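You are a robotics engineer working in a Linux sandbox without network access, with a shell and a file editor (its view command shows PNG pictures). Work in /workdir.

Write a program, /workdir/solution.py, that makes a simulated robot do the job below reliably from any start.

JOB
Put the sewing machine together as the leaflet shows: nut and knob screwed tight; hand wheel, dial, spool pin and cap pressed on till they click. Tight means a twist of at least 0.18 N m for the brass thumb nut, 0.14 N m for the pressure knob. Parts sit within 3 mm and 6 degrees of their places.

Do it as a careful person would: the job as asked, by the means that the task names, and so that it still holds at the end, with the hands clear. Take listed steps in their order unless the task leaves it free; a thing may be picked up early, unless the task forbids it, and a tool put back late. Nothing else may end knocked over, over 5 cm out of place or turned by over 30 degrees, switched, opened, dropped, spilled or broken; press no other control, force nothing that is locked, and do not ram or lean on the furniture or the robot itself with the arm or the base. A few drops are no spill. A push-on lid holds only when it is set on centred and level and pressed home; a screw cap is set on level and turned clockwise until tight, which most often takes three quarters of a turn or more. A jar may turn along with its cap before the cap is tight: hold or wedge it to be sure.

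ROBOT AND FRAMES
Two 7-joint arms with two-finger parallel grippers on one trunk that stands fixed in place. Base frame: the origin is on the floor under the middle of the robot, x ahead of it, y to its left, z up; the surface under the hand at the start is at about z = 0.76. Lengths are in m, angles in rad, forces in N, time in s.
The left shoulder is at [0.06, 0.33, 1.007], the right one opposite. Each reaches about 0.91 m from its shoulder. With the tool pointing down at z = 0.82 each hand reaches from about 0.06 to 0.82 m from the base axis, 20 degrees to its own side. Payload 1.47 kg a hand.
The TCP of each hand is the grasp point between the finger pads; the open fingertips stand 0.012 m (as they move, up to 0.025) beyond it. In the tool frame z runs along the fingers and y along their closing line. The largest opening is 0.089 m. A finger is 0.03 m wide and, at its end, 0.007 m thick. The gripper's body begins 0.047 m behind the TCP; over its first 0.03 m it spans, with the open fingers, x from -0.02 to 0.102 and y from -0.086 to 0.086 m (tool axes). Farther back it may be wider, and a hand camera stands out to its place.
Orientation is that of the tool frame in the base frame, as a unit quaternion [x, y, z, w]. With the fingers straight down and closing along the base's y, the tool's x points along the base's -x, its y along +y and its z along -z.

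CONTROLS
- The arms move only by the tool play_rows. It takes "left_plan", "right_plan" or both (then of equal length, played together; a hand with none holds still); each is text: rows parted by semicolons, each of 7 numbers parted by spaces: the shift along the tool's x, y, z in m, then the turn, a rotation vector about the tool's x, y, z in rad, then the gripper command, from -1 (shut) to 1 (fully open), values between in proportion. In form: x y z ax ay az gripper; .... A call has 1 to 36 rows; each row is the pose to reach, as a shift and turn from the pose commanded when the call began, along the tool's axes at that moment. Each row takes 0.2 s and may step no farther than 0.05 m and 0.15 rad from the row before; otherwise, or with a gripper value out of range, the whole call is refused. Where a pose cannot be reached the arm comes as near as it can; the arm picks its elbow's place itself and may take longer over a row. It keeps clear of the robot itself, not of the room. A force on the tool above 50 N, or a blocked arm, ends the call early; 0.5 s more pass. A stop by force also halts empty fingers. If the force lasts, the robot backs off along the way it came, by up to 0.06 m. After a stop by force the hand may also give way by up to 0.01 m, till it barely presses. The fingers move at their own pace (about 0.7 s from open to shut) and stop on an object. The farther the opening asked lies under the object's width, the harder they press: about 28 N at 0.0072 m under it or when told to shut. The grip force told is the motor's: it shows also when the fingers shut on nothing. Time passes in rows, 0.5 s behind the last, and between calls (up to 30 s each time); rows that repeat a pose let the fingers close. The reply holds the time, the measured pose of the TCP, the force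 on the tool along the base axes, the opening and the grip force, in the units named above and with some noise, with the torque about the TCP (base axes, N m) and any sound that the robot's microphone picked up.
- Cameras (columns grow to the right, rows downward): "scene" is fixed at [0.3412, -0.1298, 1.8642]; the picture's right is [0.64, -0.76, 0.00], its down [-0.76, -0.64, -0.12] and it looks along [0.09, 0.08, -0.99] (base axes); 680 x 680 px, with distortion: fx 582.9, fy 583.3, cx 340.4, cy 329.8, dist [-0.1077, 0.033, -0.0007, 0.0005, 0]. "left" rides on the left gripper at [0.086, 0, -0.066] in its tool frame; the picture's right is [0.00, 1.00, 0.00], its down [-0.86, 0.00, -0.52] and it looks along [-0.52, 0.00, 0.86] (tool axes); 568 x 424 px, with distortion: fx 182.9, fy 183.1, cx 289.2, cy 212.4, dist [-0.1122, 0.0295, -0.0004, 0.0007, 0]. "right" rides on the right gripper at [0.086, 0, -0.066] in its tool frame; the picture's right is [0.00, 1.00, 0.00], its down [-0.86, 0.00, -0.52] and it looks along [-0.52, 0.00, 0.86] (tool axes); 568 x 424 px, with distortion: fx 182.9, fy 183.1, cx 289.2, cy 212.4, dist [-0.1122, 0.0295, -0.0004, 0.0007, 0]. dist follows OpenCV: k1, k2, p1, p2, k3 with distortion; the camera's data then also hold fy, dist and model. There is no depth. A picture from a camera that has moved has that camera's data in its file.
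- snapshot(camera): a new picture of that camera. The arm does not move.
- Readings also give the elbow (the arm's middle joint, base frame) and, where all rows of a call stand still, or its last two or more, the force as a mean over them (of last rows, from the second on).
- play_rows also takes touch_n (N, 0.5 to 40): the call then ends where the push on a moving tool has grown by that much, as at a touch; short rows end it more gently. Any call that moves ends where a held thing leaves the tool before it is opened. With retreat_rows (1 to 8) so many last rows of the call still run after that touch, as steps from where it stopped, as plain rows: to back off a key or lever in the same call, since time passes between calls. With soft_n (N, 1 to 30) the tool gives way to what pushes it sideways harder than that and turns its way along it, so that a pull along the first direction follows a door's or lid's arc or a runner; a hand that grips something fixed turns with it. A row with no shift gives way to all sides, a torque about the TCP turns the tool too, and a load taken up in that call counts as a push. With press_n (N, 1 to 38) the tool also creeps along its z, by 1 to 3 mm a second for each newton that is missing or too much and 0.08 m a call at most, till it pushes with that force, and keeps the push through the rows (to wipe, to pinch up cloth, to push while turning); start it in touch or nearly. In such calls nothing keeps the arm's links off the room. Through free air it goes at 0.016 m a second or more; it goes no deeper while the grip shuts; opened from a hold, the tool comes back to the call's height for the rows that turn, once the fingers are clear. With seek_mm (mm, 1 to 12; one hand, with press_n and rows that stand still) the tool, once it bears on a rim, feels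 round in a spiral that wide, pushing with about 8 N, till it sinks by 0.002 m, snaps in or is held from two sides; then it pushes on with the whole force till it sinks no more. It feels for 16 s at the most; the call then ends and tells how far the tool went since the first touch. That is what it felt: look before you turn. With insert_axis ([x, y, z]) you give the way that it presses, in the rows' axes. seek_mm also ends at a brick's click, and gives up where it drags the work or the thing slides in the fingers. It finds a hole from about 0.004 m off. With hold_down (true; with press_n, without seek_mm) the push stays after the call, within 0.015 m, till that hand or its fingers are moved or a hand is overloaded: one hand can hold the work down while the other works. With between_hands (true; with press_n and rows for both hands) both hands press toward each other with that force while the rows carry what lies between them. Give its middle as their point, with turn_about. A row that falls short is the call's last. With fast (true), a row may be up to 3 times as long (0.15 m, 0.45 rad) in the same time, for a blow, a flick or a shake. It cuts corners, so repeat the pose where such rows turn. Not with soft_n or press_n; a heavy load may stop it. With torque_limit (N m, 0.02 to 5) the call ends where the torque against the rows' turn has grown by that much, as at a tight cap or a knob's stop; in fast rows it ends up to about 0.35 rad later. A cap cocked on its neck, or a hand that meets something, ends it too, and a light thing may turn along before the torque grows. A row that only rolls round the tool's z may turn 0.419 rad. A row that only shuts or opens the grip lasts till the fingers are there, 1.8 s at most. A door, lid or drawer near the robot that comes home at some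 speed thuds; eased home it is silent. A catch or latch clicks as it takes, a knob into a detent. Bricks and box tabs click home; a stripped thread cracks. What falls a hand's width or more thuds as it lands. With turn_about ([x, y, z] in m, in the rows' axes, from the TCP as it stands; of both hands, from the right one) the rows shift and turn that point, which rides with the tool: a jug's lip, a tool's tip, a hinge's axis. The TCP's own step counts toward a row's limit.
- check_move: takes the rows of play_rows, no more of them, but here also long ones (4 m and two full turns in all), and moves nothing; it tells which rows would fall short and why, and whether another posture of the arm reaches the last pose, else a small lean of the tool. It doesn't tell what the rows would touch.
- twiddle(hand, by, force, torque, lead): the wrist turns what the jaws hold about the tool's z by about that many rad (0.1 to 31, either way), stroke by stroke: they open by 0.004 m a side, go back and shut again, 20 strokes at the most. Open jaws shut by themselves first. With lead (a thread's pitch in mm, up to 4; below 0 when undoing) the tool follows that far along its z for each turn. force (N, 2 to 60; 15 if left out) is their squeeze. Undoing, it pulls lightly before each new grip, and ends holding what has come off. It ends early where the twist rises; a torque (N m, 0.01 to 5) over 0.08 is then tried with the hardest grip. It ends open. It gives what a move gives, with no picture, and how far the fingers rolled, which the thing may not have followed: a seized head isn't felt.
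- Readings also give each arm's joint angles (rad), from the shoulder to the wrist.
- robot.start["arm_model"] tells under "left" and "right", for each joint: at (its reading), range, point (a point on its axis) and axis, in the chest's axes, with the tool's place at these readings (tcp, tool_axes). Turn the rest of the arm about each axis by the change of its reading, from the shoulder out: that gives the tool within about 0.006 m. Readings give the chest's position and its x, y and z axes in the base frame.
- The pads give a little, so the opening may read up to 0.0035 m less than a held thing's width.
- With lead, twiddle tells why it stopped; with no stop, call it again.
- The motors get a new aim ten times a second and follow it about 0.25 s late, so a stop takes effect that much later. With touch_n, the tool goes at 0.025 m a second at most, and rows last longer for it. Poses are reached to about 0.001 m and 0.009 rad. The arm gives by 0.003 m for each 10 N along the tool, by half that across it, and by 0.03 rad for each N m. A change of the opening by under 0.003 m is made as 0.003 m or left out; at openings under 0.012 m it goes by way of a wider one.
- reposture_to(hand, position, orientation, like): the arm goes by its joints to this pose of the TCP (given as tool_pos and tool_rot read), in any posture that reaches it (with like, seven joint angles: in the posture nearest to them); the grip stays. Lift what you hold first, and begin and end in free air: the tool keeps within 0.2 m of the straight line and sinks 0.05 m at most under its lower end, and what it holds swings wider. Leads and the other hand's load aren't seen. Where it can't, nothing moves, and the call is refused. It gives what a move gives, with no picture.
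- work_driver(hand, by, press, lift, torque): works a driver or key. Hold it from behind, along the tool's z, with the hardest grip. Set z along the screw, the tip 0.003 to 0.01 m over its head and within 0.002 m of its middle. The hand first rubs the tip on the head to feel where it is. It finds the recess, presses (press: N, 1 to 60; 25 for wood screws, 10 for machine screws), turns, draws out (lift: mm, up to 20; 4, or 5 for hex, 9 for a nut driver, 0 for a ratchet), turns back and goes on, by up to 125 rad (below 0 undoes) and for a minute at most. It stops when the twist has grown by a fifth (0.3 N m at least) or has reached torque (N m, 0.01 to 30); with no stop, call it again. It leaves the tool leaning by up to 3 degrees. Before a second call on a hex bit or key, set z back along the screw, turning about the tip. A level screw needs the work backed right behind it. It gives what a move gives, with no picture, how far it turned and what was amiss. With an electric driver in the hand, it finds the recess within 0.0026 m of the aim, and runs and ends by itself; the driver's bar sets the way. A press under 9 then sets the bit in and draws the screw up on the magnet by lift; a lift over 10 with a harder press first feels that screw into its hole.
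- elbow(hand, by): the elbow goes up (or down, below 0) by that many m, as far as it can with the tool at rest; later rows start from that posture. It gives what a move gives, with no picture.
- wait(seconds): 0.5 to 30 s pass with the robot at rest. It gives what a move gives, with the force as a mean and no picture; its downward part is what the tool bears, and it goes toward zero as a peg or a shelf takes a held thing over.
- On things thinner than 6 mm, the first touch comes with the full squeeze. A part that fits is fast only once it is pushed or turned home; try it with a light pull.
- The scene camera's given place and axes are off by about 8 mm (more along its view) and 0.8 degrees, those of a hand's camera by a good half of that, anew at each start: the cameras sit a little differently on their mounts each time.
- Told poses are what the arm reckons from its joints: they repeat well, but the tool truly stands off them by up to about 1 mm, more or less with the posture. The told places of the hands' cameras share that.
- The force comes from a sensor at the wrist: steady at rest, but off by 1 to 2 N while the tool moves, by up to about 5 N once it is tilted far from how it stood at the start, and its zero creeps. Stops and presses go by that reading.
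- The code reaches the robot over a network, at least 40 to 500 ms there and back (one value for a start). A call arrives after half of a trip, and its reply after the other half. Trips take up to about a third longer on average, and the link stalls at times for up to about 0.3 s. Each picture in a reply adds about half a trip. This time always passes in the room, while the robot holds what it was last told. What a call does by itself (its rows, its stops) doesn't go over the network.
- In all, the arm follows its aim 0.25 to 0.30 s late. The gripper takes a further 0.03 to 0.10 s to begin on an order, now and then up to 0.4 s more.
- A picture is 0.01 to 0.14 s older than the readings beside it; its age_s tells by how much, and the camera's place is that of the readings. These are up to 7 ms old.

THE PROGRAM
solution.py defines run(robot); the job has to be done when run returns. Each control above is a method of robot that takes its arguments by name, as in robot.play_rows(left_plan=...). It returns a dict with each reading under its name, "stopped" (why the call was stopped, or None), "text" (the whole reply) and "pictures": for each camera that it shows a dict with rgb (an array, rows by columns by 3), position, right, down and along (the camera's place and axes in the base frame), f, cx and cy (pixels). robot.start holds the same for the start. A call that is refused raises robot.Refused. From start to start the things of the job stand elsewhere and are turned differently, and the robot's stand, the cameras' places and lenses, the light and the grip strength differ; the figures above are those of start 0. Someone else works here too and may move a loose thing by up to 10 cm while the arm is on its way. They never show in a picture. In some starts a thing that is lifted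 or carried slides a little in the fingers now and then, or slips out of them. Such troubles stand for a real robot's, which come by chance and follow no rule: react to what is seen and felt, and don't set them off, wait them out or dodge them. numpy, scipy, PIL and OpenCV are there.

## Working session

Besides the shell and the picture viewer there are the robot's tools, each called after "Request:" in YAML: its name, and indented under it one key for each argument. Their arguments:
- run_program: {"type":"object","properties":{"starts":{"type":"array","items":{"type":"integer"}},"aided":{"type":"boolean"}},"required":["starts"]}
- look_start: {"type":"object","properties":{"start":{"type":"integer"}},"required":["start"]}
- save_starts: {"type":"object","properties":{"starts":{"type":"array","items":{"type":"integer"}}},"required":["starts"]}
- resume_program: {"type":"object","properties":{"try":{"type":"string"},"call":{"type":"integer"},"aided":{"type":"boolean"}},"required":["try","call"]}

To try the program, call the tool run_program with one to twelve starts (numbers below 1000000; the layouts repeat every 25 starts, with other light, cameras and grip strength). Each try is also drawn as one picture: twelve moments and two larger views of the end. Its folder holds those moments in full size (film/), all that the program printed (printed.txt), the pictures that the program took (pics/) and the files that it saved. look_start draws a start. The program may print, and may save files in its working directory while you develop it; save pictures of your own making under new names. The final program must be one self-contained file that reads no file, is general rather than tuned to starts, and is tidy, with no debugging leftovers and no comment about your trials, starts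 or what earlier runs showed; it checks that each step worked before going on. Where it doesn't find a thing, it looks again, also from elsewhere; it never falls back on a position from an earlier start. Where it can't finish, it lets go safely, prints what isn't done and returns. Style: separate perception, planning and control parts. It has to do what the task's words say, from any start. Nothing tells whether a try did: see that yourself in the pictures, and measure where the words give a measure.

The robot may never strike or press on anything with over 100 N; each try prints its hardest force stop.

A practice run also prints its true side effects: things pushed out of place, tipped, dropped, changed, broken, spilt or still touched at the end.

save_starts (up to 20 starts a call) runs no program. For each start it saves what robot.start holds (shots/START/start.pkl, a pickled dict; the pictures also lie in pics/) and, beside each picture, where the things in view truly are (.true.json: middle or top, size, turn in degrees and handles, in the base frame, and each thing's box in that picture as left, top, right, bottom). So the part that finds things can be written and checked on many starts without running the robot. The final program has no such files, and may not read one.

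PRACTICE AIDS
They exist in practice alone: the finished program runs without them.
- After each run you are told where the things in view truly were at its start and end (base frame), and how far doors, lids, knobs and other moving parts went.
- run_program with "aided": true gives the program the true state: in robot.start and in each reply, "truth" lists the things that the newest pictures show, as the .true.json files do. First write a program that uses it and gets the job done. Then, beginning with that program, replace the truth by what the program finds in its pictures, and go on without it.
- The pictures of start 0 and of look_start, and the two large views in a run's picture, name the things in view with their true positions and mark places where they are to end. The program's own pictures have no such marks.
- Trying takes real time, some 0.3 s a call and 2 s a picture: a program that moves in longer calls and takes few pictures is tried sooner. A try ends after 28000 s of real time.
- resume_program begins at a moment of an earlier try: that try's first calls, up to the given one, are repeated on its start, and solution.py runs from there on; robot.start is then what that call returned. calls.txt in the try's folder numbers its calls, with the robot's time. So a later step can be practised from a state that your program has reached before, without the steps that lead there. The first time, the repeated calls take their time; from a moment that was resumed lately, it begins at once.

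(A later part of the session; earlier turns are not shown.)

View /tmp/a.png

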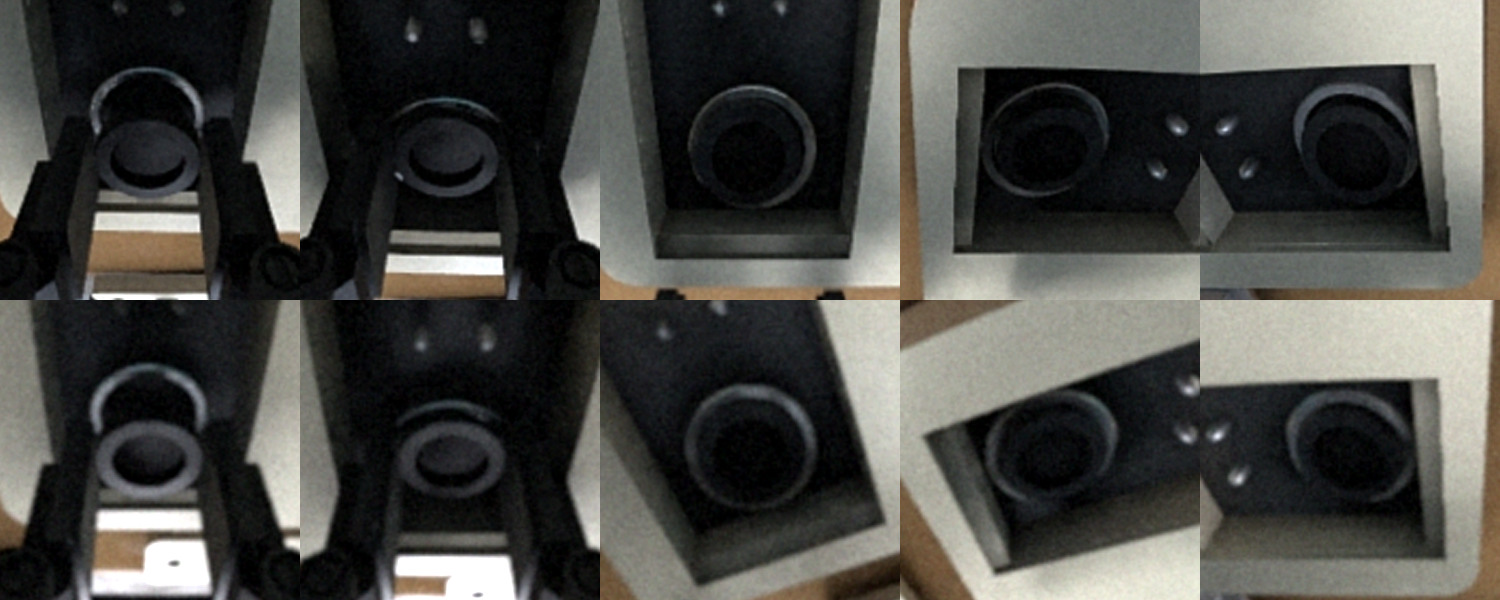

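```bash
cd /workdir/dev; wc -l p*.py q_dev.py; cat p0_head.py p1_kit.py
```

```text
   357 p0_head.py
   368 p1_kit.py
   600 p2_fit.py
   433 p3_plan.py
   232 p4_ctrl.py
   467 p5_job.py
    55 q_dev.py
  2512 total
"""Assembles the toy sewing machine of the leaflet with two arms.

Layout of this file:
  1. geometry    frames, and the shapes of the parts, the kit's board and the hand
  2. perception  fits those shapes to the edges and colours in the pictures
  3. planning    kinematics, clearance, and the choice of hand, grasp and path
  4. control     guarded moves, gripping and feeling parts into place
  5. the job     the leaflet's steps in their order, each checked before the next

Lengths are in metres, except in the shape tables, which are in millimetres.
"""
import copy
import functools
import math

import cv2
import numpy as np
from scipy import linalg, ndimage
from scipy.spatial.transform import Rotation

MM = 0.001
DEG = math.pi / 180
X, Y, Z = np.eye(3)
HANDS = ("left", "right")


# =============================================================================
# 1. Geometry
# =============================================================================

def unit(v):
    v = np.asarray(v, float)
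    return v / (np.linalg.norm(v, axis=-1, keepdims=True) + 1e-12)


def turn(vector):
    """Rotation matrix of a rotation vector."""
    return cv2.Rodrigues(np.asarray(vector, float))[0]


def turn_vector(matrix):
    return Rotation.from_matrix(matrix).as_rotvec()


def turn_between(a, b):
    """The shortest rotation that takes direction a to direction b."""
    a, b = unit(a), unit(b)
    axis = np.cross(a, b)
    if np.linalg.norm(axis) < 1e-6:
        axis = np.cross(a, Y if abs(a[1]) < 0.9 else X)
    return turn(unit(axis) * angle_between(a, b))


def angle_between(a, b):
    return math.acos(np.clip(unit(a) @ unit(b), -1, 1))


def frame(position=(0, 0, 0), axes=None):
    pose = np.eye(4)
    pose[:3, 3] = position
    if axes is not None:
        pose[:3, :3] = axes
    return pose


def frame_mm(position, axis=Z):
    return frame(np.asarray(position, float) * MM, turn_between(Z, axis))


def inverse(pose):
    return frame(-pose[:3, :3].T @ pose[:3, 3], pose[:3, :3].T)


def carry(pose, points):
    return points @ pose[:3, :3].T + pose[:3, 3]


def shifted(pose, shift):
    return frame(pose[:3, 3] + shift, pose[:3, :3])


def nudged(pose, step):
    """The pose after a shift and a turn about its own origin, both along the outer axes."""
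    return frame(pose[:3, 3] + step[:3], turn(step[3:]) @ pose[:3, :3])


def difference(pose, origin):
    """The step that nudges origin onto pose."""
    return np.r_[pose[:3, 3] - origin[:3, 3], turn_vector(pose[:3, :3] @ origin[:3, :3].T)]


def nearest_rotation(matrix):
    left, _, right = np.linalg.svd(matrix)
    return left @ right


def between(a, b, share):
    return nudged(a, share * difference(b, a))


def grid(*ranges):
    return np.stack(np.meshgrid(*ranges, indexing="ij"), -1).reshape(-1, len(ranges))


def heading(angle):
    return np.array([math.cos(angle), math.sin(angle), 0.0])


class Solids:
    """A set of boxes and cylinders (round about their own z), for sight lines and clearance."""

    def __init__(self, poses=(), halves=(), rounds=()):
        self.poses = np.reshape(poses, (-1, 4, 4))
        self.halves = np.reshape(halves, (-1, 3))
        self.rounds = np.array(rounds, bool)

    def __add__(self, other):
        return Solids(np.r_[self.poses, other.poses], np.r_[self.halves, other.halves],
                      np.r_[self.rounds, other.rounds])

    def at(self, pose):
        return Solids(pose @ self.poses, self.halves, self.rounds)

    def subset(self, keep):
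        return Solids(self.poses[keep], self.halves[keep], self.rounds[keep])

    def local(self, points):
        return (points[None] - self.poses[:, None, :3, 3]) @ self.poses[:, :3, :3]

    def distances(self, points):
        """Signed distance from each solid (rows) to each point (columns)."""
        p = np.abs(self.local(points))
        p[self.rounds, :, 0] = np.hypot(p[self.rounds, :, 0], p[self.rounds, :, 1])
        p[self.rounds, :, 1] = -1.0
        p -= self.halves[:, None]
        inside = np.minimum(np.maximum(np.maximum(p[..., 0], p[..., 1]), p[..., 2]), 0)
        np.maximum(p, 0, out=p)
        return np.sqrt(np.einsum("kni,kni->kn", p, p)) + inside

    def clearance(self, points):
        return self.distances(points).min(0, initial=1.0)

    def near(self, point, radius):
        return self.subset(self.distances(point[None])[:, 0] < radius)

    def heights(self, points):
        """The top of the highest upright solid at each of the places."""
        over = (np.abs(self.local(points)[..., :2]) <= self.halves[:, None, :2]).all(-1)
        return np.where(over, (self.poses[:, 2, 3] + self.halves[:, 2])[:, None], 0).max(0, initial=0)

    def hide(self, points, eye):
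        """Which of the points can't be seen from the eye."""
        if not len(self.poses) or not len(points):
            return np.zeros(len(points), bool)
        start = self.local(points)
        ray = self.local(eye[None]) - start + 1e-12
        half = self.halves[:, None] - 0.3 * MM
        a, b = (-half - start) / ray, (half - start) / ray
        enter, leave = np.minimum(a, b).max(-1), np.maximum(a, b).min(-1)
        o, d = start[self.rounds, :, :2], ray[self.rounds, :, :2]
        dd, od = (d * d).sum(-1), (o * d).sum(-1)
        square = od * od - dd * ((o * o).sum(-1) - half[self.rounds, :, 0] ** 2)
        root = np.sign(square) * np.sqrt(np.abs(square))
        enter[self.rounds] = np.maximum(enter[self.rounds], (-od - root) / dd)
        leave[self.rounds] = np.minimum(leave[self.rounds], (-od + root) / dd)
        return ((enter < leave) & (leave > 0) & (enter < 1)).any(0)


class Shape:
    """A rigid thing in its own frame: edge samples, coloured skin samples and solids.

    An edge sample has a point, a tangent, the normals of the two faces that meet there, the
    radius to which it is rounded, a side (+1 or -1 on the outline of a rod, else 0), a length
    and a weight.  A skin sample has a point, a normal and an area.  The building methods take
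    millimetres.
    """

    def __init__(self, spacing=2.0):
        self.spacing = spacing
        self.edges = np.zeros((0, 16))
        self.skin = np.zeros((0, 7))
        self.paints = np.zeros(0, object)
        self.solids = Solids()

    def _edge(self, at, points, tangent, n1, n2, length, bevel=0.0, side=0, weight=1.0):
        rows = np.zeros((len(points), 16))
        rows[:, :3] = carry(at, points * MM)
        for column, direction in ((3, tangent), (6, n1), (9, n2)):
            rows[:, column:column + 3] = unit(direction) @ at[:3, :3].T
        rows[:, 12:] = bevel * MM, side, length / len(points) * MM, weight
        self.edges = np.r_[self.edges, rows]

    def _skin(self, at, points, normal, paint, area):
        if paint:
            normals = np.broadcast_to(unit(normal) @ at[:3, :3].T, points.shape)
            areas = np.full(len(points), area * MM ** 2 / len(points))
            self.skin = np.r_[self.skin, np.c_[carry(at, points * MM), normals, areas]]
            self.paints = np.r_[self.paints, [paint] * len(points)]

    def _sheet(self, a, b, normal, paint, spacing=None):
        """Skin over the flat rectangle with those opposite corners."""
        points = grid(*(self._between(p, q, spacing or 2 * self.spacing) for p, q in zip(a, b)))
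        self._skin(np.eye(4), points, normal, paint, np.prod(np.sort(np.abs(np.subtract(b, a)))[1:]))

    def _between(self, a, b, spacing=None):
        a, b = np.asarray(a, float), np.asarray(b, float)
        count = max(1, round(np.linalg.norm(b - a) / (spacing or self.spacing) + 0.013))
        return a + np.multiply.outer((np.arange(count) + 0.5) / count, b - a)

    def _around(self, radius, start=0.0, end=2 * math.pi, spacing=None):
        spacing = min(spacing or self.spacing, 0.5 * radius + 0.1) / (radius + 0.1)
        angles = self._between(start, end, spacing)
        return np.c_[np.cos(angles), np.sin(angles), 0 * angles]

    def line(self, a, b, n1=Z, n2=None, bevel=0.0, weight=1.0):
        along = np.subtract(b, a)
        self._edge(np.eye(4), self._between(a, b), along, n1, n1 if n2 is None else n2,
                   np.linalg.norm(along), bevel, weight=weight)
        return self

    def circle(self, centre, radius, axis=Z, n1=(0, 1), n2=(0, 1), bevel=0.0, weight=1.0,
               arc=(0.0, 2 * math.pi)):
        """A round edge; its faces' normals are given as (outward, along the axis)."""
        out = self._around(radius, *arc)
        self._edge(frame_mm(centre, axis), out * radius, np.cross(Z, out),
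                   n1[0] * out + n1[1] * Z, n2[0] * out + n2[1] * Z,
                   radius * (arc[1] - arc[0]), bevel, weight=weight)
        return self

    def rectangle(self, x, y, z, weight=1.0):
        """The outline of a level patch that faces up."""
        corners = [(x[0], y[0], z), (x[1], y[0], z), (x[1], y[1], z), (x[0], y[1], z)]
        for a, b in zip(corners, corners[1:] + corners[:1]):
            self.line(a, b, weight=weight)
        return self

    def spot(self, centre, radius, axis=Z, paint="hole", weight=1.0):
        """The mouth of a hole, or a round mark."""
        points = self._around(0.4 * radius, spacing=3.0) * 0.4 * radius
        self._skin(frame_mm(centre, axis), points, Z, paint, math.pi * radius ** 2)
        return self.circle(centre, radius, axis, weight=weight)

    def box(self, x, y, z, shrink=0.0):
        low, high = np.array([x, y, z], float).T * MM
        half = (high - low) / 2 - shrink * MM
        self.solids += Solids(frame((low + high) / 2), half, [False])
        return self

    def cylinder(self, centre, radius, z, axis=Z):
        pose = frame_mm(centre, axis) @ frame_mm((0, 0, (z[0] + z[1]) / 2))
        self.solids += Solids(pose, np.array([radius, radius, (z[1] - z[0]) / 2]) * MM, [True])
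        return self

    def lathe(self, profile, centre=(0, 0, 0), axis=Z):
        """A round body.  The profile runs up its outside, in rows of (radius, height, weight of
        the edge there, paint of the face that follows)."""
        at = frame_mm(centre, axis)
        knots = np.array([row[:2] for row in profile], float)
        normals = unit(np.diff(knots, axis=0)[:, ::-1] * [1, -1])
        for i, (radius, height, weight, paint) in enumerate(profile):
            if weight:
                self.circle(carry(at, Z * height * MM) / MM, radius, axis, normals[max(i - 1, 0)],
                            normals[min(i, len(normals) - 1)], weight=weight)
            if i == len(normals):
                break
            (next_radius, next_height), normal = knots[i + 1], normals[i]
            if normal[0] > 0.99:
                self.cylinder(centre, min(radius, next_radius), (height, next_height), axis)
                if next_height - height >= 2.5:
                    for side in (-1, 1):
                        self._edge(at, self._between(Z * height, Z * next_height), Z, X, X,
                                   next_height - height, (radius + next_radius) / 2, side)
            rings = self._between(knots[i], knots[i + 1], 2 * self.spacing)
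            band = np.linalg.norm(knots[i + 1] - knots[i]) / len(rings)
            for r, z in rings:
                out = self._around(r, spacing=2 * self.spacing)
                self._skin(at, out * r + Z * z, normal[0] * out + normal[1] * Z, paint, 2 * math.pi * r * band)
        return self

    def block(self, x, y, z, paint=None, corner=0.0, bevel=0.0, weights=(1.0, 1.0, 1.0),
              solid=True):
        """A block with upright corners rounded by corner and level edges rounded by bevel.
        The weights are those of its bottom, upright and top edges."""
        centres = [(x[1] - corner, y[1] - corner), (x[0] + corner, y[1] - corner),
                   (x[0] + corner, y[0] + corner), (x[1] - corner, y[0] + corner)]
        for i, centre in enumerate(centres):
            before, out = heading(i * math.pi / 2), heading((i + 1) * math.pi / 2)
            a, b = np.r_[centre, 0] + corner * out, np.r_[centres[(i + 1) % 4], 0] + corner * out
            for height, up, weight in ((z[0], -1, weights[0]), (z[1], 1, weights[2])):
                if weight:
                    self.line(a + Z * height, b + Z * height, out, up * Z, bevel, weight)
                    if corner > 2.5:
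                        self.circle((*centre, height), corner, Z, (1, 0), (0, up), bevel, weight,
                                    (i * math.pi / 2, (i + 1) * math.pi / 2))
            if weights[1]:
                tip = a + corner * before
                self.line(tip + Z * (z[0] + bevel), tip + Z * (z[1] - bevel), before, out, corner,
                          weights[1])
            self._sheet(a + Z * (z[0] + bevel), b + Z * (z[1] - bevel), out, paint)
        inset = 0.3 * corner + bevel
        for height, up in ((z[0], -Z), (z[1], Z)):
            self._sheet((x[0] + inset, y[0] + inset, height), (x[1] - inset, y[1] - inset, height), up, paint)
        return self.box(x, y, z, 0.3 * bevel) if solid and corner <= bevel else (
            self._rounded_solid(x, y, z, corner, bevel) if solid else self)

    def _rounded_solid(self, x, y, z, corner, bevel):
        cut = 0.6 * corner
        self.box((x[0] + cut, x[1] - cut), y, z, 0.3 * bevel)
        return self.box(x, (y[0] + cut, y[1] - cut), z, 0.3 * bevel)

    def patch(self, x, y, z, paint, spacing=None):
        """Repaints a level patch, seen from above; with no paint, it just wipes it."""
        sx, sy, up = self.skin[:, [0, 1, 5]].T
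        keep = ~((sx > x[0] * MM) & (sx < x[1] * MM) & (sy > y[0] * MM) & (sy < y[1] * MM) & (up > 0.9))
        self.skin, self.paints = self.skin[keep], self.paints[keep]
        self._sheet((x[0], y[0], z), (x[1], y[1], z), Z, paint, spacing)
        return self

    def joined(self, other, pose):
        """This shape and another, which has that pose in its frame, as one."""
        both = Shape(self.spacing)
        edges, skin = other.edges.copy(), other.skin.copy()
        for rows, directions in ((edges, (3, 6, 9)), (skin, (3,))):
            rows[:, :3] = carry(pose, rows[:, :3])
            for column in directions:
                rows[:, column:column + 3] = rows[:, column:column + 3] @ pose[:3, :3].T
        both.edges, both.skin = np.r_[self.edges, edges], np.r_[self.skin, skin]
        both.paints, both.solids = np.r_[self.paints, other.paints], self.solids + other.solids.at(pose)
        return both

    def hull(self):
        """Points spread over the whole surface."""
        return np.r_[self.edges[self.edges[:, 13] == 0, :3], self.skin[:, :3]]

    def outline(self, eye):
        """Edge points as seen from the eye, and their weights (zero where they face away)."""
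        point, tangent, n1, n2 = (self.edges[:, i:i + 3] for i in (0, 3, 6, 9))
        bevel, side, _, weight = self.edges[:, 12:].T
< truncated lines 348-440 >
...5, 0, 12.5):
        s.patch((11, 33), (y - 2, y + 2), 4.2, None).rectangle((12, 32.3), (y - 1.44, y + 1.44), 4.2)
    return s.spot((6, 0, 4.2), 2.0)


def arm_shape():
    s = Shape(3.0).block((-22.2, 22.2), (-24, 156), (76.4, 115.5), "teal", 4.8, 4.8, (0, 0, 1))
    for side in (-1, 1):
        s.line((22.2 * side, 36, 76.4), (22.2 * side, 148.4, 76.4), side * X, -Z, 1.5)
    s.block((-22.2, 22.2), (-24, 24), (0, 112), "teal", 4.8, 0, (0.3, 1, 0))
    s.block((-28.6, 28.6), (148.4, 192.3), (43, 120.6), "teal", 6.6, 6.6)
    s.patch((-11, 11), (15, 113), 115.5, None)
    s.rectangle((-9.9, 9.9), (16.6, 111.6), 115.5).rectangle((-3.1, 3.1), (16.6, 111.6), 115.5)
    s.spot((0, 0, 115.5), 4.63).spot((-14.3, 170.3, 120.6), 3.75).circle((-14.3, 170.3, 120.6), 5.95)
    s.spot((-22.2, 104.8, 94.5), 3.42, -X).spot((0, -24, 90), 4.4, -Y)
    s.lathe([(2.7, 120.6, 0, None), (2.7, 131.6, 1, None), (0, 131.6, 0, None)], (15.6, 170.2, 0))
    s.lathe([(2.6, 115.5, 0, None), (2.6, 121.3, 0, None), (1, 123.3, 1, None)], (0, 128.1, 0))
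    return s.box((-20, 20), (158, 182), (2, 43))


def cover_shape():
    s = Shape(3.0).block((-19.1, 19.1), (-22.1, 142.1), (0, 10), "cream", 8.3)
    s.patch((-8, 8), (90, 106), 10, None)
    for y, radius in ((0, 4.6), (52, 3.17), (128, 3.5)):
        s.patch((-radius, radius), (y - radius, y + radius), 10, None).spot((0, y, 10), radius)
    s.spot((0, 0, 0), 4.6, -Z).spot((0, 128, 0), 3.5, -Z)
    return s.lathe([(6.9, 10, 0, None), (6.9, 12.9, 1, "steel"), (2.48, 12.9, 0, "steel"),
                    (2.48, 25.2, 0, None), (1.2, 27.2, 1, None), (0, 27.2, 0, None)], (0, 98, 0))


def knob_shape():
    return Shape(1.5).lathe([(0, 0, 0, "black"), (11.8, 0, 0.5, None), (12.5, 0.7, 0.5, "black"),
                             (12.5, 12.5, 1, "black"), (10.9, 16.3, 1, "black"), (0, 16.3, 0, None)])


def nut_shape():
    s = Shape(1.5).lathe([(4.6, 0, 0, "brass"), (9, 0, 0.5, "brass"), (9, 4.6, 0, "brass"),
                          (13.5, 4.6, 1, "brass"), (13.5, 13.35, 0, None), (12.85, 14, 1, "brass"),
                          (4.6, 14, 0, None)])
    return s.spot((0, 0, 14), 4.1).spot((0, 0, 0), 4.1, -Z)


def bar_shape():
    return Shape(1.5).lathe([(0, -108, 0, None), (0.8, -108, 0, None), (0.8, -85, 0, None),
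                             (3, -85, 0, "steel"), (3, 0, 0, None), (7, 0, 1, "steel"),
                             (7, 15, 1, None), (5, 17, 1, "steel"), (0, 17, 0, None)])


def pin_shape():
    return Shape(1.5).lathe([(0, -9, 0, None), (1.5, -9, 0.5, None), (2.8, -7, 0, "steel"),
                             (2.8, 0, 0, None), (8, 0, 1, None), (8, 3.5, 1, "steel"),
                             (3.05, 3.5, 0, "steel"), (3.05, 46, 0, None), (2.1, 48, 0, "steel"),
                             (2.1, 55, 0, None), (1, 56.5, 1, None), (0, 56.5, 0, None)])


def dial_shape():
    return Shape(1.5).lathe([(0, -10.5, 0, None), (1.5, -10.5, 1, None), (3, -8.5, 0, "steel"),
                             (3, 0, 0, "red"), (13.9, 0, 1, "red"), (13.9, 17.3, 0, None),
                             (12.9, 19.3, 1, "red"), (0, 19.3, 0, None)])


def wheel_shape():
    s = Shape(2.0).lathe([(0, -13, 0, None), (2, -13, 1, None), (3.7, -11, 0, "steel"),
                          (3.7, 0, 0, "cream"), (32.9, 0, 1, "cream"), (36, 3, 1, "steel"),
                          (36, 15.1, 1, "cream"), (32.9, 18.1, 1, "cream"), (0, 18.1, 0, None)])
    return s.circle((0, 0, 18.1), 27.9).circle((0, 0, 18.1), 10)


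def felt_shape():
    s = Shape(1.5).lathe([(4.2, 0, 0, "green"), (13.9, 0, 1, "green"), (13.9, 4, 1, "green"),
                          (4.2, 4, 0, None)])
    return s.spot((0, 0, 4), 3.6, paint=None).spot((0, 0, 0), 3.6, -Z, None)


def reel_shape():
    s = Shape(1.5).lathe([(5, 0, 0, "pink"), (10.5, 0, 0, None), (12.4, 0, 1, None), (12.4, 2, 0, "pink"),
                          (12.4, 38, 0, None), (12.4, 40, 1, None), (10.5, 40, 0, "pink"), (5, 40, 0, None)])
    for z, up in ((40, Z), (0, -Z)):
        s.spot((0, 0, z), 3.5, up).circle((0, 0, z), 11, up, weight=0.5)
    return s


def cap_shape():
    s = Shape(1.5).lathe([(3, 0, 0, "white"), (12.05, 0, 1, "white"), (12.05, 8.6, 1, "white"),
                          (10.1, 12, 1, "white"), (0, 12, 0, None)])
    return s.spot((0, 0, 0), 2.4, -Z)


class Grip:
    """Two facing patches by which a part can be held.  In the grip's frame the fingers close
    along y, and the patches span x by z."""

    def __init__(self, width, z, x=(0, 0), y=0.0, spin=0.0):
        self.width = width * MM
        self.frame = frame((0, y * MM, 0), turn(Z * spin))
        spans = [np.linspace(a, b, min(max(round(2 * (b - a)), 1), 40)) for a, b in (x, z)]
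        self.patch = grid(spans[0], [0], spans[1]) * MM


class Part:
    """A piece of the machine: how it looks and is held, where it comes and where it belongs.

    spins: in how many turns about its z it is the same; flips: either end may be up.
    rack: its pose in the kit as packed, if it has one; seat: its pose on its carrier.
    depth: how far it slides to go home; clicks: it is pressed on; twist: what makes it tight;
    thread: the pitch and length of its thread; blends: its empty seat looks much like it.
    """

    def __init__(self, name, shape, grips, carrier, seat, depth, rack=None, spins=24, flips=False,
                 clicks=False, twist=0.0, thread=(0.0, 0.0), balance=None, blends=False):
        self.name, self.shape, self.grips = name, shape, grips
        self.carrier, self.seat, self.depth, self.rack = carrier, seat, depth * MM, rack
        self.clicks, self.twist, self.flips, self.round = clicks, twist, flips, spins > 2
        self.blends = blends
        self.pitch, self.thread = np.array(thread) * MM
        self.hull = shape.hull()
        self.middle = (self.hull.min(0) + self.hull.max(0)) / 2
        self.radius = np.linalg.norm(self.hull - self.middle, axis=1).max()
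        self.balance = self.middle if balance is None else np.array(balance) * MM
        self.spins = np.array([frame(axes=turn(Z * 2 * math.pi * i / spins)) for i in range(spins)])
        girth = np.linalg.norm(self.hull[:, :2], axis=1)
        body = self.hull[girth > 0.7 * girth.max(), 2]
        self.flip = frame((body.min() + body.max()) * Z, turn(Y * math.pi))
        self.small = self.radius < 0.04
        self.stands = self.hull[:, 2].min() > -MM and self.radius < 0.1
        self.on_post = self.round and self.stands and carrier not in ("bed", "bobbin case")
        self.pose = None
        self.fast = not (clicks or twist)
        self.handled = self.fitted = False


def kit_parts():
    """The parts in the order of the leaflet."""
    by_x = math.pi / 2
    bobbin, bobbin_grips = bobbin_shape(), [Grip(20.2, (0, 12))]
    return [
        Part("bobbin case", case_shape(), [Grip(31.8, (1.5, 9))], "bed", frame_mm((-26, 85, 18.4)), 5,
             blends=True),
        Part("feed dog", dog_shape(), [Grip(27.8, (1, 12.5), (-8, 8)), Grip(20, (1, 12.5), (-12, 12), 0, by_x)],
             "bed", frame_mm((14, 85, 18.4)), 8, spins=2),
        Part("lower bobbin", bobbin, bobbin_grips, "bobbin case", frame_mm((0, 0, 2.4)), 7, flips=True),
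        Part("needle plate", plate_shape(), [Grip(10, (5, 15.5), (-34, 2), -17)], "bed",
             frame_mm((-8, 85, 36)), 4, frame_mm((100, 195, 8)), spins=1),
        Part("machine arm", arm_shape(), [Grip(44.4, (82, 111), (30, 140), 0, by_x)], "bed",
             frame_mm((12, -85, 40)), 139.5, frame_mm((133, -85, 0)), spins=1, balance=(0, 79, 80)),
        Part("top cover", cover_shape(), [Grip(38.2, (0, 10), (-10, 130), 0, by_x)], "machine arm",
             frame_mm((0, 0, 115.5)), 24, frame_mm((-125, -58, 8)), spins=1),
        Part("brass thumb nut", nut_shape(), [Grip(27, (4.6, 13.3))], "top cover",
             frame_mm((0, 0, 10.3)), 14, twist=0.18, thread=(1.25, 8)),
        Part("pressure knob", knob_shape(), [Grip(25, (1, 12.5))], "machine arm",
             frame_mm((15.6, 170.2, 120.6)), 11, twist=0.14, thread=(1.0, 6)),
        Part("needle bar", bar_shape(), [Grip(14, (0, 15))], "machine arm",
             frame_mm((-14.3, 170.3, 120.6)), 108, frame_mm((110, 280, 112.3)), balance=(0, 0, 0)),
        Part("spool pin", pin_shape(), [Grip(6.1, (5, 16))], "top cover", frame_mm((0, 52, 10)), 9,
             frame_mm((110, -285, 13)), clicks=True),
        Part("tension dial", dial_shape(), [Grip(27.8, (0, 17))], "machine arm",
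             frame_mm((-22.2, 104.8, 94.5), -X), 10.5, frame_mm((-125.3, 200, 14), -X), clicks=True),
        Part("hand wheel", wheel_shape(), [Grip(72, (3, 15))], "machine arm",
             frame_mm((0, -24, 90), -Y), 13, frame_mm((111, -215.4, 36.3), -Y), clicks=True),
        Part("winder bobbin", bobbin, bobbin_grips, "top cover", frame_mm((0, 98, 12.9)), 14.3, flips=True),
        Part("felt pad", felt_shape(), [Grip(27.8, (0, 4))], "spool pin", frame_mm((0, 0, 3.5)), 53,
             frame_mm((-125, -200, 8)), flips=True),
        Part("cotton reel", reel_shape(), [Grip(24.8, (2, 38))], "spool pin", frame_mm((0, 0, 7.5)), 49,
             flips=True),
        Part("spool cap", cap_shape(), [Grip(24.1, (0, 8.6))], "spool pin", frame_mm((0, 0, 47.5)), 9,
             clicks=True),
    ]


LENS = frame((0.0863, 0, -0.0666), turn(-Y * math.asin(0.517)) @ turn(Z * math.pi / 2))
FULL_OPENING = 0.089


def finger_reach(width):
    """How far the fingertips stand beyond the TCP; they swing forward as they shut."""
    return math.sqrt(0.055 ** 2 - (width / 2 - 0.0089) ** 2) - 0.0299


@functools.lru_cache(maxsize=None)
def gripper_boxes(width):
    """The hand at an opening in whole millimetres: boxes in the tool frame, each with the
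    margin that is to be kept round it."""
    tip, inner = finger_reach(width * MM) / MM, width / 2
    boxes = []
    for side in (-1, 1):
        for x, y, z, margin in ((15, (0, 7), (-13, 0), 0), (15, (0, 12), (-42, -13), 0),
                                (14, (0, 20), (-58, -42), 1.5), (8, (10, 34), (-70, -50), 3),
                                (8, (25, 50 - 0.2 * inner), (-88, -60), 3)):
            boxes.append(((-x, x), sorted((side * (inner + y[0]), side * (inner + y[1]))),
                          (tip + z[0], tip + z[1]), margin))
    return boxes + [((-22, 37), (-52, 52), (-80, -47), 4), ((-35, 38), (-50, 50), (-200, -80), 5),
                    ((-57, -30), (-18, 18), (-122, -80), 5), ((38, 80), (-8, 8), (-128, -88), 5),
                    ((74, 116), (-16, 16), (-100, -65), 5)]


@functools.lru_cache(maxsize=None)
def gripper_points(width):
    """Points over the hand's surface, with their margins."""
    points, margins = [], []
    for *spans, margin in gripper_boxes(width):
        ranges = [np.linspace(a, b, math.ceil((b - a) / (5 + 1.5 * margin)) + 1) for a, b in spans]
        block = grid(*ranges)
        points.append(block[((block == block.min(0)) | (block == block.max(0))).any(1)])
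        margins.append(np.full(len(points[-1]), margin))
    return np.concatenate(points) * MM, np.concatenate(margins) * MM


@functools.lru_cache(maxsize=None)
def gripper_solids(width):
    """What of a hand stands in its own camera's way."""
    shape = Shape()
    for x, y, z, _ in gripper_boxes(width)[:-2]:
        shape.box(x, y, z, -0.9)
    return shape.solids


class World:
    """What is known of the kit and its parts."""

    def __init__(self):
        self.board, self.bed = board_shape(), bed_shape()
        self.parts = {part.name: part for part in kit_parts()}
        self.kit = None
        self.bed_shift = np.eye(4)

    def pose(self, name):
        return self.kit @ self.bed_shift if name == "bed" else self.parts[name].pose

    def rack_up(self, kit):
        """Notes where the kit lies, and takes it that what is packed on racks is still there."""
        self.kit = kit
        for part in self.parts.values():
            part.pose = None if part.rack is None else kit @ part.rack

    def goal(self, part):
        carrier = self.pose(part.carrier)
        return None if carrier is None else carrier @ part.seat

    def part_solids(self, *left_out):
        return sum((part.shape.solids.at(part.pose) for part in self.parts.values()
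                    if part.pose is not None and part.name not in left_out), Solids())

    def solids(self, *left_out):
        bed = Solids() if "bed" in left_out else self.bed.solids.at(self.pose("bed"))
        return self.board.solids.at(self.kit) + bed + self.part_solids(*left_out)

    def floor(self, points):
        """The height of what a loose part would lie on at these places."""
        solids = self.board.solids.at(self.kit) + self.bed.solids.at(self.pose("bed"))
        low = solids.poses[:, 2, 3] + solids.halves[:, 2] < self.kit[2, 3] + BED_HEIGHT + MM
        return np.maximum(solids.subset(low).heights(points), self.kit[2, 3] - BOARD_THICKNESS)

    def over_bed(self, points):
        return (np.abs(carry(inverse(self.pose("bed")), points)[..., :2]) < np.abs(self.bed.skin[:, :2]).max(0)).all(-1)

    def allows(self, part, pose):
        """Whether a part could be there: over the table, not sunk into it or the kit, and on
        the bed only if the robot has had it."""
        local = inverse(self.kit) @ pose
        return (carry(local, part.middle)[0] > TABLE_EDGE
                and (part.handled or not self.over_bed(carry(pose, part.middle)))
                and self.board.solids.clearance(carry(local, part.hull[::5])).min() > -5 * MM)

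    def carriers(self, part):
        """The names of all that the part is built on, down to the bed."""
        return ["bed"] if part.carrier == "bed" else [part.carrier] + self.carriers(self.parts[part.carrier])

    def riders(self, name):
        return [part for part in self.parts.values() if part.fitted and name in self.carriers(part)]

    def assembly(self, name):
        """The bed or a part with all that has been fitted to it, as one shape."""
        shape = self.bed if name == "bed" else self.parts[name].shape
        for part in self.riders(name):
            shape = shape.joined(part.shape, inverse(self.pose(name)) @ part.pose)
        return shape

    def move(self, name, pose):
        """Notes a new pose of the bed or a part; what is fitted to it goes along."""
        change = pose @ inverse(self.pose(name))
        for part in self.riders(name):
            part.pose = change @ part.pose
        if name == "bed":
            self.bed_shift = inverse(self.kit) @ pose
        else:
            self.parts[name].pose = pose

    def at_seat(self, part, pose):
        goal = self.goal(part)
        return goal is not None and np.linalg.norm(carry(pose, part.middle) - carry(goal, part.middle)) < 5 * MM

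    def seat_offset(self, part):
        """How far the part lies beside the axis of its seat, and how far before the seat."""
        offset = carry(inverse(self.goal(part)), part.pose[:3, 3])
        return np.linalg.norm(offset[:2]), offset[2]
```

```bash
cd /workdir/dev; sed -n 340,357p p0_head.py; sed -n 1,85p p1_kit.py
```

```text
        core = point - (bevel * (side == 0))[:, None] * mitre
        sight = eye - core
        sight -= dot(sight, tangent)[:, None] * tangent
        lean = np.minimum(bevel / (np.linalg.norm(sight, axis=1) + 1e-9), 1)
        sight = unit(sight)
        facing = (dot(n1, sight) > lean + 0.03) * 1 + (dot(n2, sight) > lean + 0.03)
        across = np.cross(tangent, sight)
        across *= np.where(side == 0, np.sign(dot(across, mitre)), side)[:, None]
        grazing = across * np.sqrt(1 - lean ** 2)[:, None] + sight * lean[:, None]
        rim = (side != 0) | (facing == 1)
        normal = np.where(rim[:, None], grazing, unit(mitre))
        shown = rim | ((facing == 2) & (bevel < 1.1 * MM))
        return core + bevel[:, None] * normal, weight * shown


def dot(a, b):
    return np.einsum("...i,...i->...", a, b)



# The kit's frame lies on the board under the middle of the bed.  A part's frame lies in the face
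# on which it is seated, and the part goes home along its own -z.

TABLE_HEIGHT = 0.76
TABLE_EDGE = -0.215
BOARD_THICKNESS = 9 * MM
BED_HEIGHT = 40 * MM


def board_shape():
    """The table, and the board with its rim and the racks that the parts come on."""
    s = Shape(8.0).box((TABLE_EDGE / MM, 700), (-900, 900), (-60, -9)).box((-170, 170), (-340, 340), (-30, 0))
    s.patch((-160, 160), (-330, 330), 0, "wood", 40).patch((-80, 170), (-150, 150), 0, None)
    for side in (-1, 1):
        s.box(sorted((165 * side, 170 * side)), (-340, 340), (-9, 3))
        s.box((-170, 170), sorted((335 * side, 340 * side)), (-9, 3))
        s.box((-142, -108), (45 * side - 3, 45 * side + 7), (0, 8))
        s.box((96 + 30 * side, 104 + 30 * side), (174, 216), (0, 8))
    s.box((-144, -126), (186, 214), (0, 4)).box((80, 142), (-236, -213), (0, 10))
    s.box((98, 122), (268, 292), (0, 112)).box((98, 122), (-297, -273), (0, 12.6))
    return s.box((103, 163), (29, 49), (0, 76)).cylinder((-125, -200, 0), 8, (0, 8))


def bed_shape():
    s = Shape(3.0).block((-65.1, 65.1), (-135.2, 135.2), (10, 40), "cream", 14.6, 0, (0, 0, 1), False)
    well = (54.9, 115.1)
    s.box((-65, 65), (-127, well[0]), (0, 40)).box((-57, 57), (-135, 0), (0, 40))
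    s.box((-60, 60), (well[1], 135), (0, 40)).box((-48, 32), well, (0, 18.4))
    s.box((-65, -54.5), (0, 125), (0, 40)).box((38.5, 65), (0, 125), (0, 40))
    s.box((-56, -48), well, (0, 36)).box((32, 40), well, (0, 36))
    s.patch((-57, 41), (52, 118), 40, None).patch((-46, 30), (57, 113), 18.4, "hole")
    s.rectangle((-54.5, 38.5), well, 40).rectangle((-48, 32), well, 18.4, 0.3)
    for x in (-48, 32):
        s.line((x, well[0], 36), (x, well[1], 36), weight=0.5)
    s.circle((-26, 85, 23), 19.15).circle((-26, 85, 23), 16.55).cylinder((-26, 85, 0), 19.15, (18, 23))
    for y in (77, 93):
        s.cylinder((14, y, 0), 2.1, (18, 26))
    s.box((-15, 39), (-114, -56), (40, 49.7))
    s.rectangle((-15, 39), (-114, -56), 49.7, 0.3).rectangle((-12, 36), (-111, -59), 49.7, 0.3)
    return s.lathe([(3.95, 52, 0, None), (3.95, 179.5, 1, None), (0, 179.5, 0, None)], (12, -85, 0))


def case_shape():
    return Shape(1.5).lathe([(0, 0, 0, "black"), (14.6, 0, 0.5, None), (15.9, 1.4, 0.5, "black"),
                             (15.9, 9, 1, "black"), (11.05, 9, 1, "black"), (11.05, 2, 0.3, "black"),
                             (0, 2, 0, None)])


def dog_shape():
    s = Shape(1.5).block((-10, 10), (-13.9, 13.9), (0, 12.9), "brass", 1.5, 0.5)
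    for y in (-13, 0, 13):
        s.patch((-9.5, 9.5), (y - 1.8, y + 1.8), 15, None)
        s.block((-9, 9), (y - 1.1, y + 1.1), (12.9, 15), "steel", weights=(0, 0, 0.3))
    for y in (-8, 8):
        s.patch((-3.3, 3.3), (y - 3.3, y + 3.3), 12.9, None)
    for y, (z, up) in ((y, end) for y in (-8, 8) for end in ((12.9, Z), (0, -Z))):
        s.spot((0, y, z), 2.76, up)
    return s


def bobbin_shape():
    s = Shape(1.5).lathe([(3.4, 0, 0, "steel"), (10.1, 0, 1, None), (10.1, 0.8, 0, None),
                          (9.3, 0.8, 0, "pink"), (9.3, 11.2, 0, None), (10.1, 11.2, 0, None),
                          (10.1, 12, 1, "steel"), (3.4, 12, 0, None)])
    return s.spot((0, 0, 12), 2.95).spot((0, 0, 0), 2.95, -Z)


def plate_shape():
    s = Shape(3.0).block((-45.6, 45.6), (-29.1, 29.1), (0, 4.2), "steel", 0.5, 0.5)
    s.block((-35, 3), (-21.9, -12.1), (4.2, 15.7), "steel", weights=(0.5, 1, 0))
    s.block((-35, 3), (-20.7, -13.3), (15.7, 16.7), "steel", weights=(0, 0, 1))
    for y in (-12.5, 0, 12.5):
        s.patch((11, 33), (y - 2, y + 2), 4.2, None).rectangle((12, 32.3), (y - 1.44, y + 1.44), 4.2)
    return s.spot((6, 0, 4.2), 2.0)


def arm_shape():
    s = Shape(3.0).block((-22.2, 22.2), (-24, 156), (76.4, 115.5), "teal", 4.8, 4.8, (0, 0, 1))
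    for side in (-1, 1):
        s.line((22.2 * side, 36, 76.4), (22.2 * side, 148.4, 76.4), side * X, -Z, 1.5)
    s.block((-22.2, 22.2), (-24, 24), (0, 112), "teal", 4.8, 0, (0.3, 1, 0))
    s.block((-28.6, 28.6), (148.4, 192.3), (43, 120.6), "teal", 6.6, 6.6)
    s.patch((-11, 11), (15, 113), 115.5, None)
```

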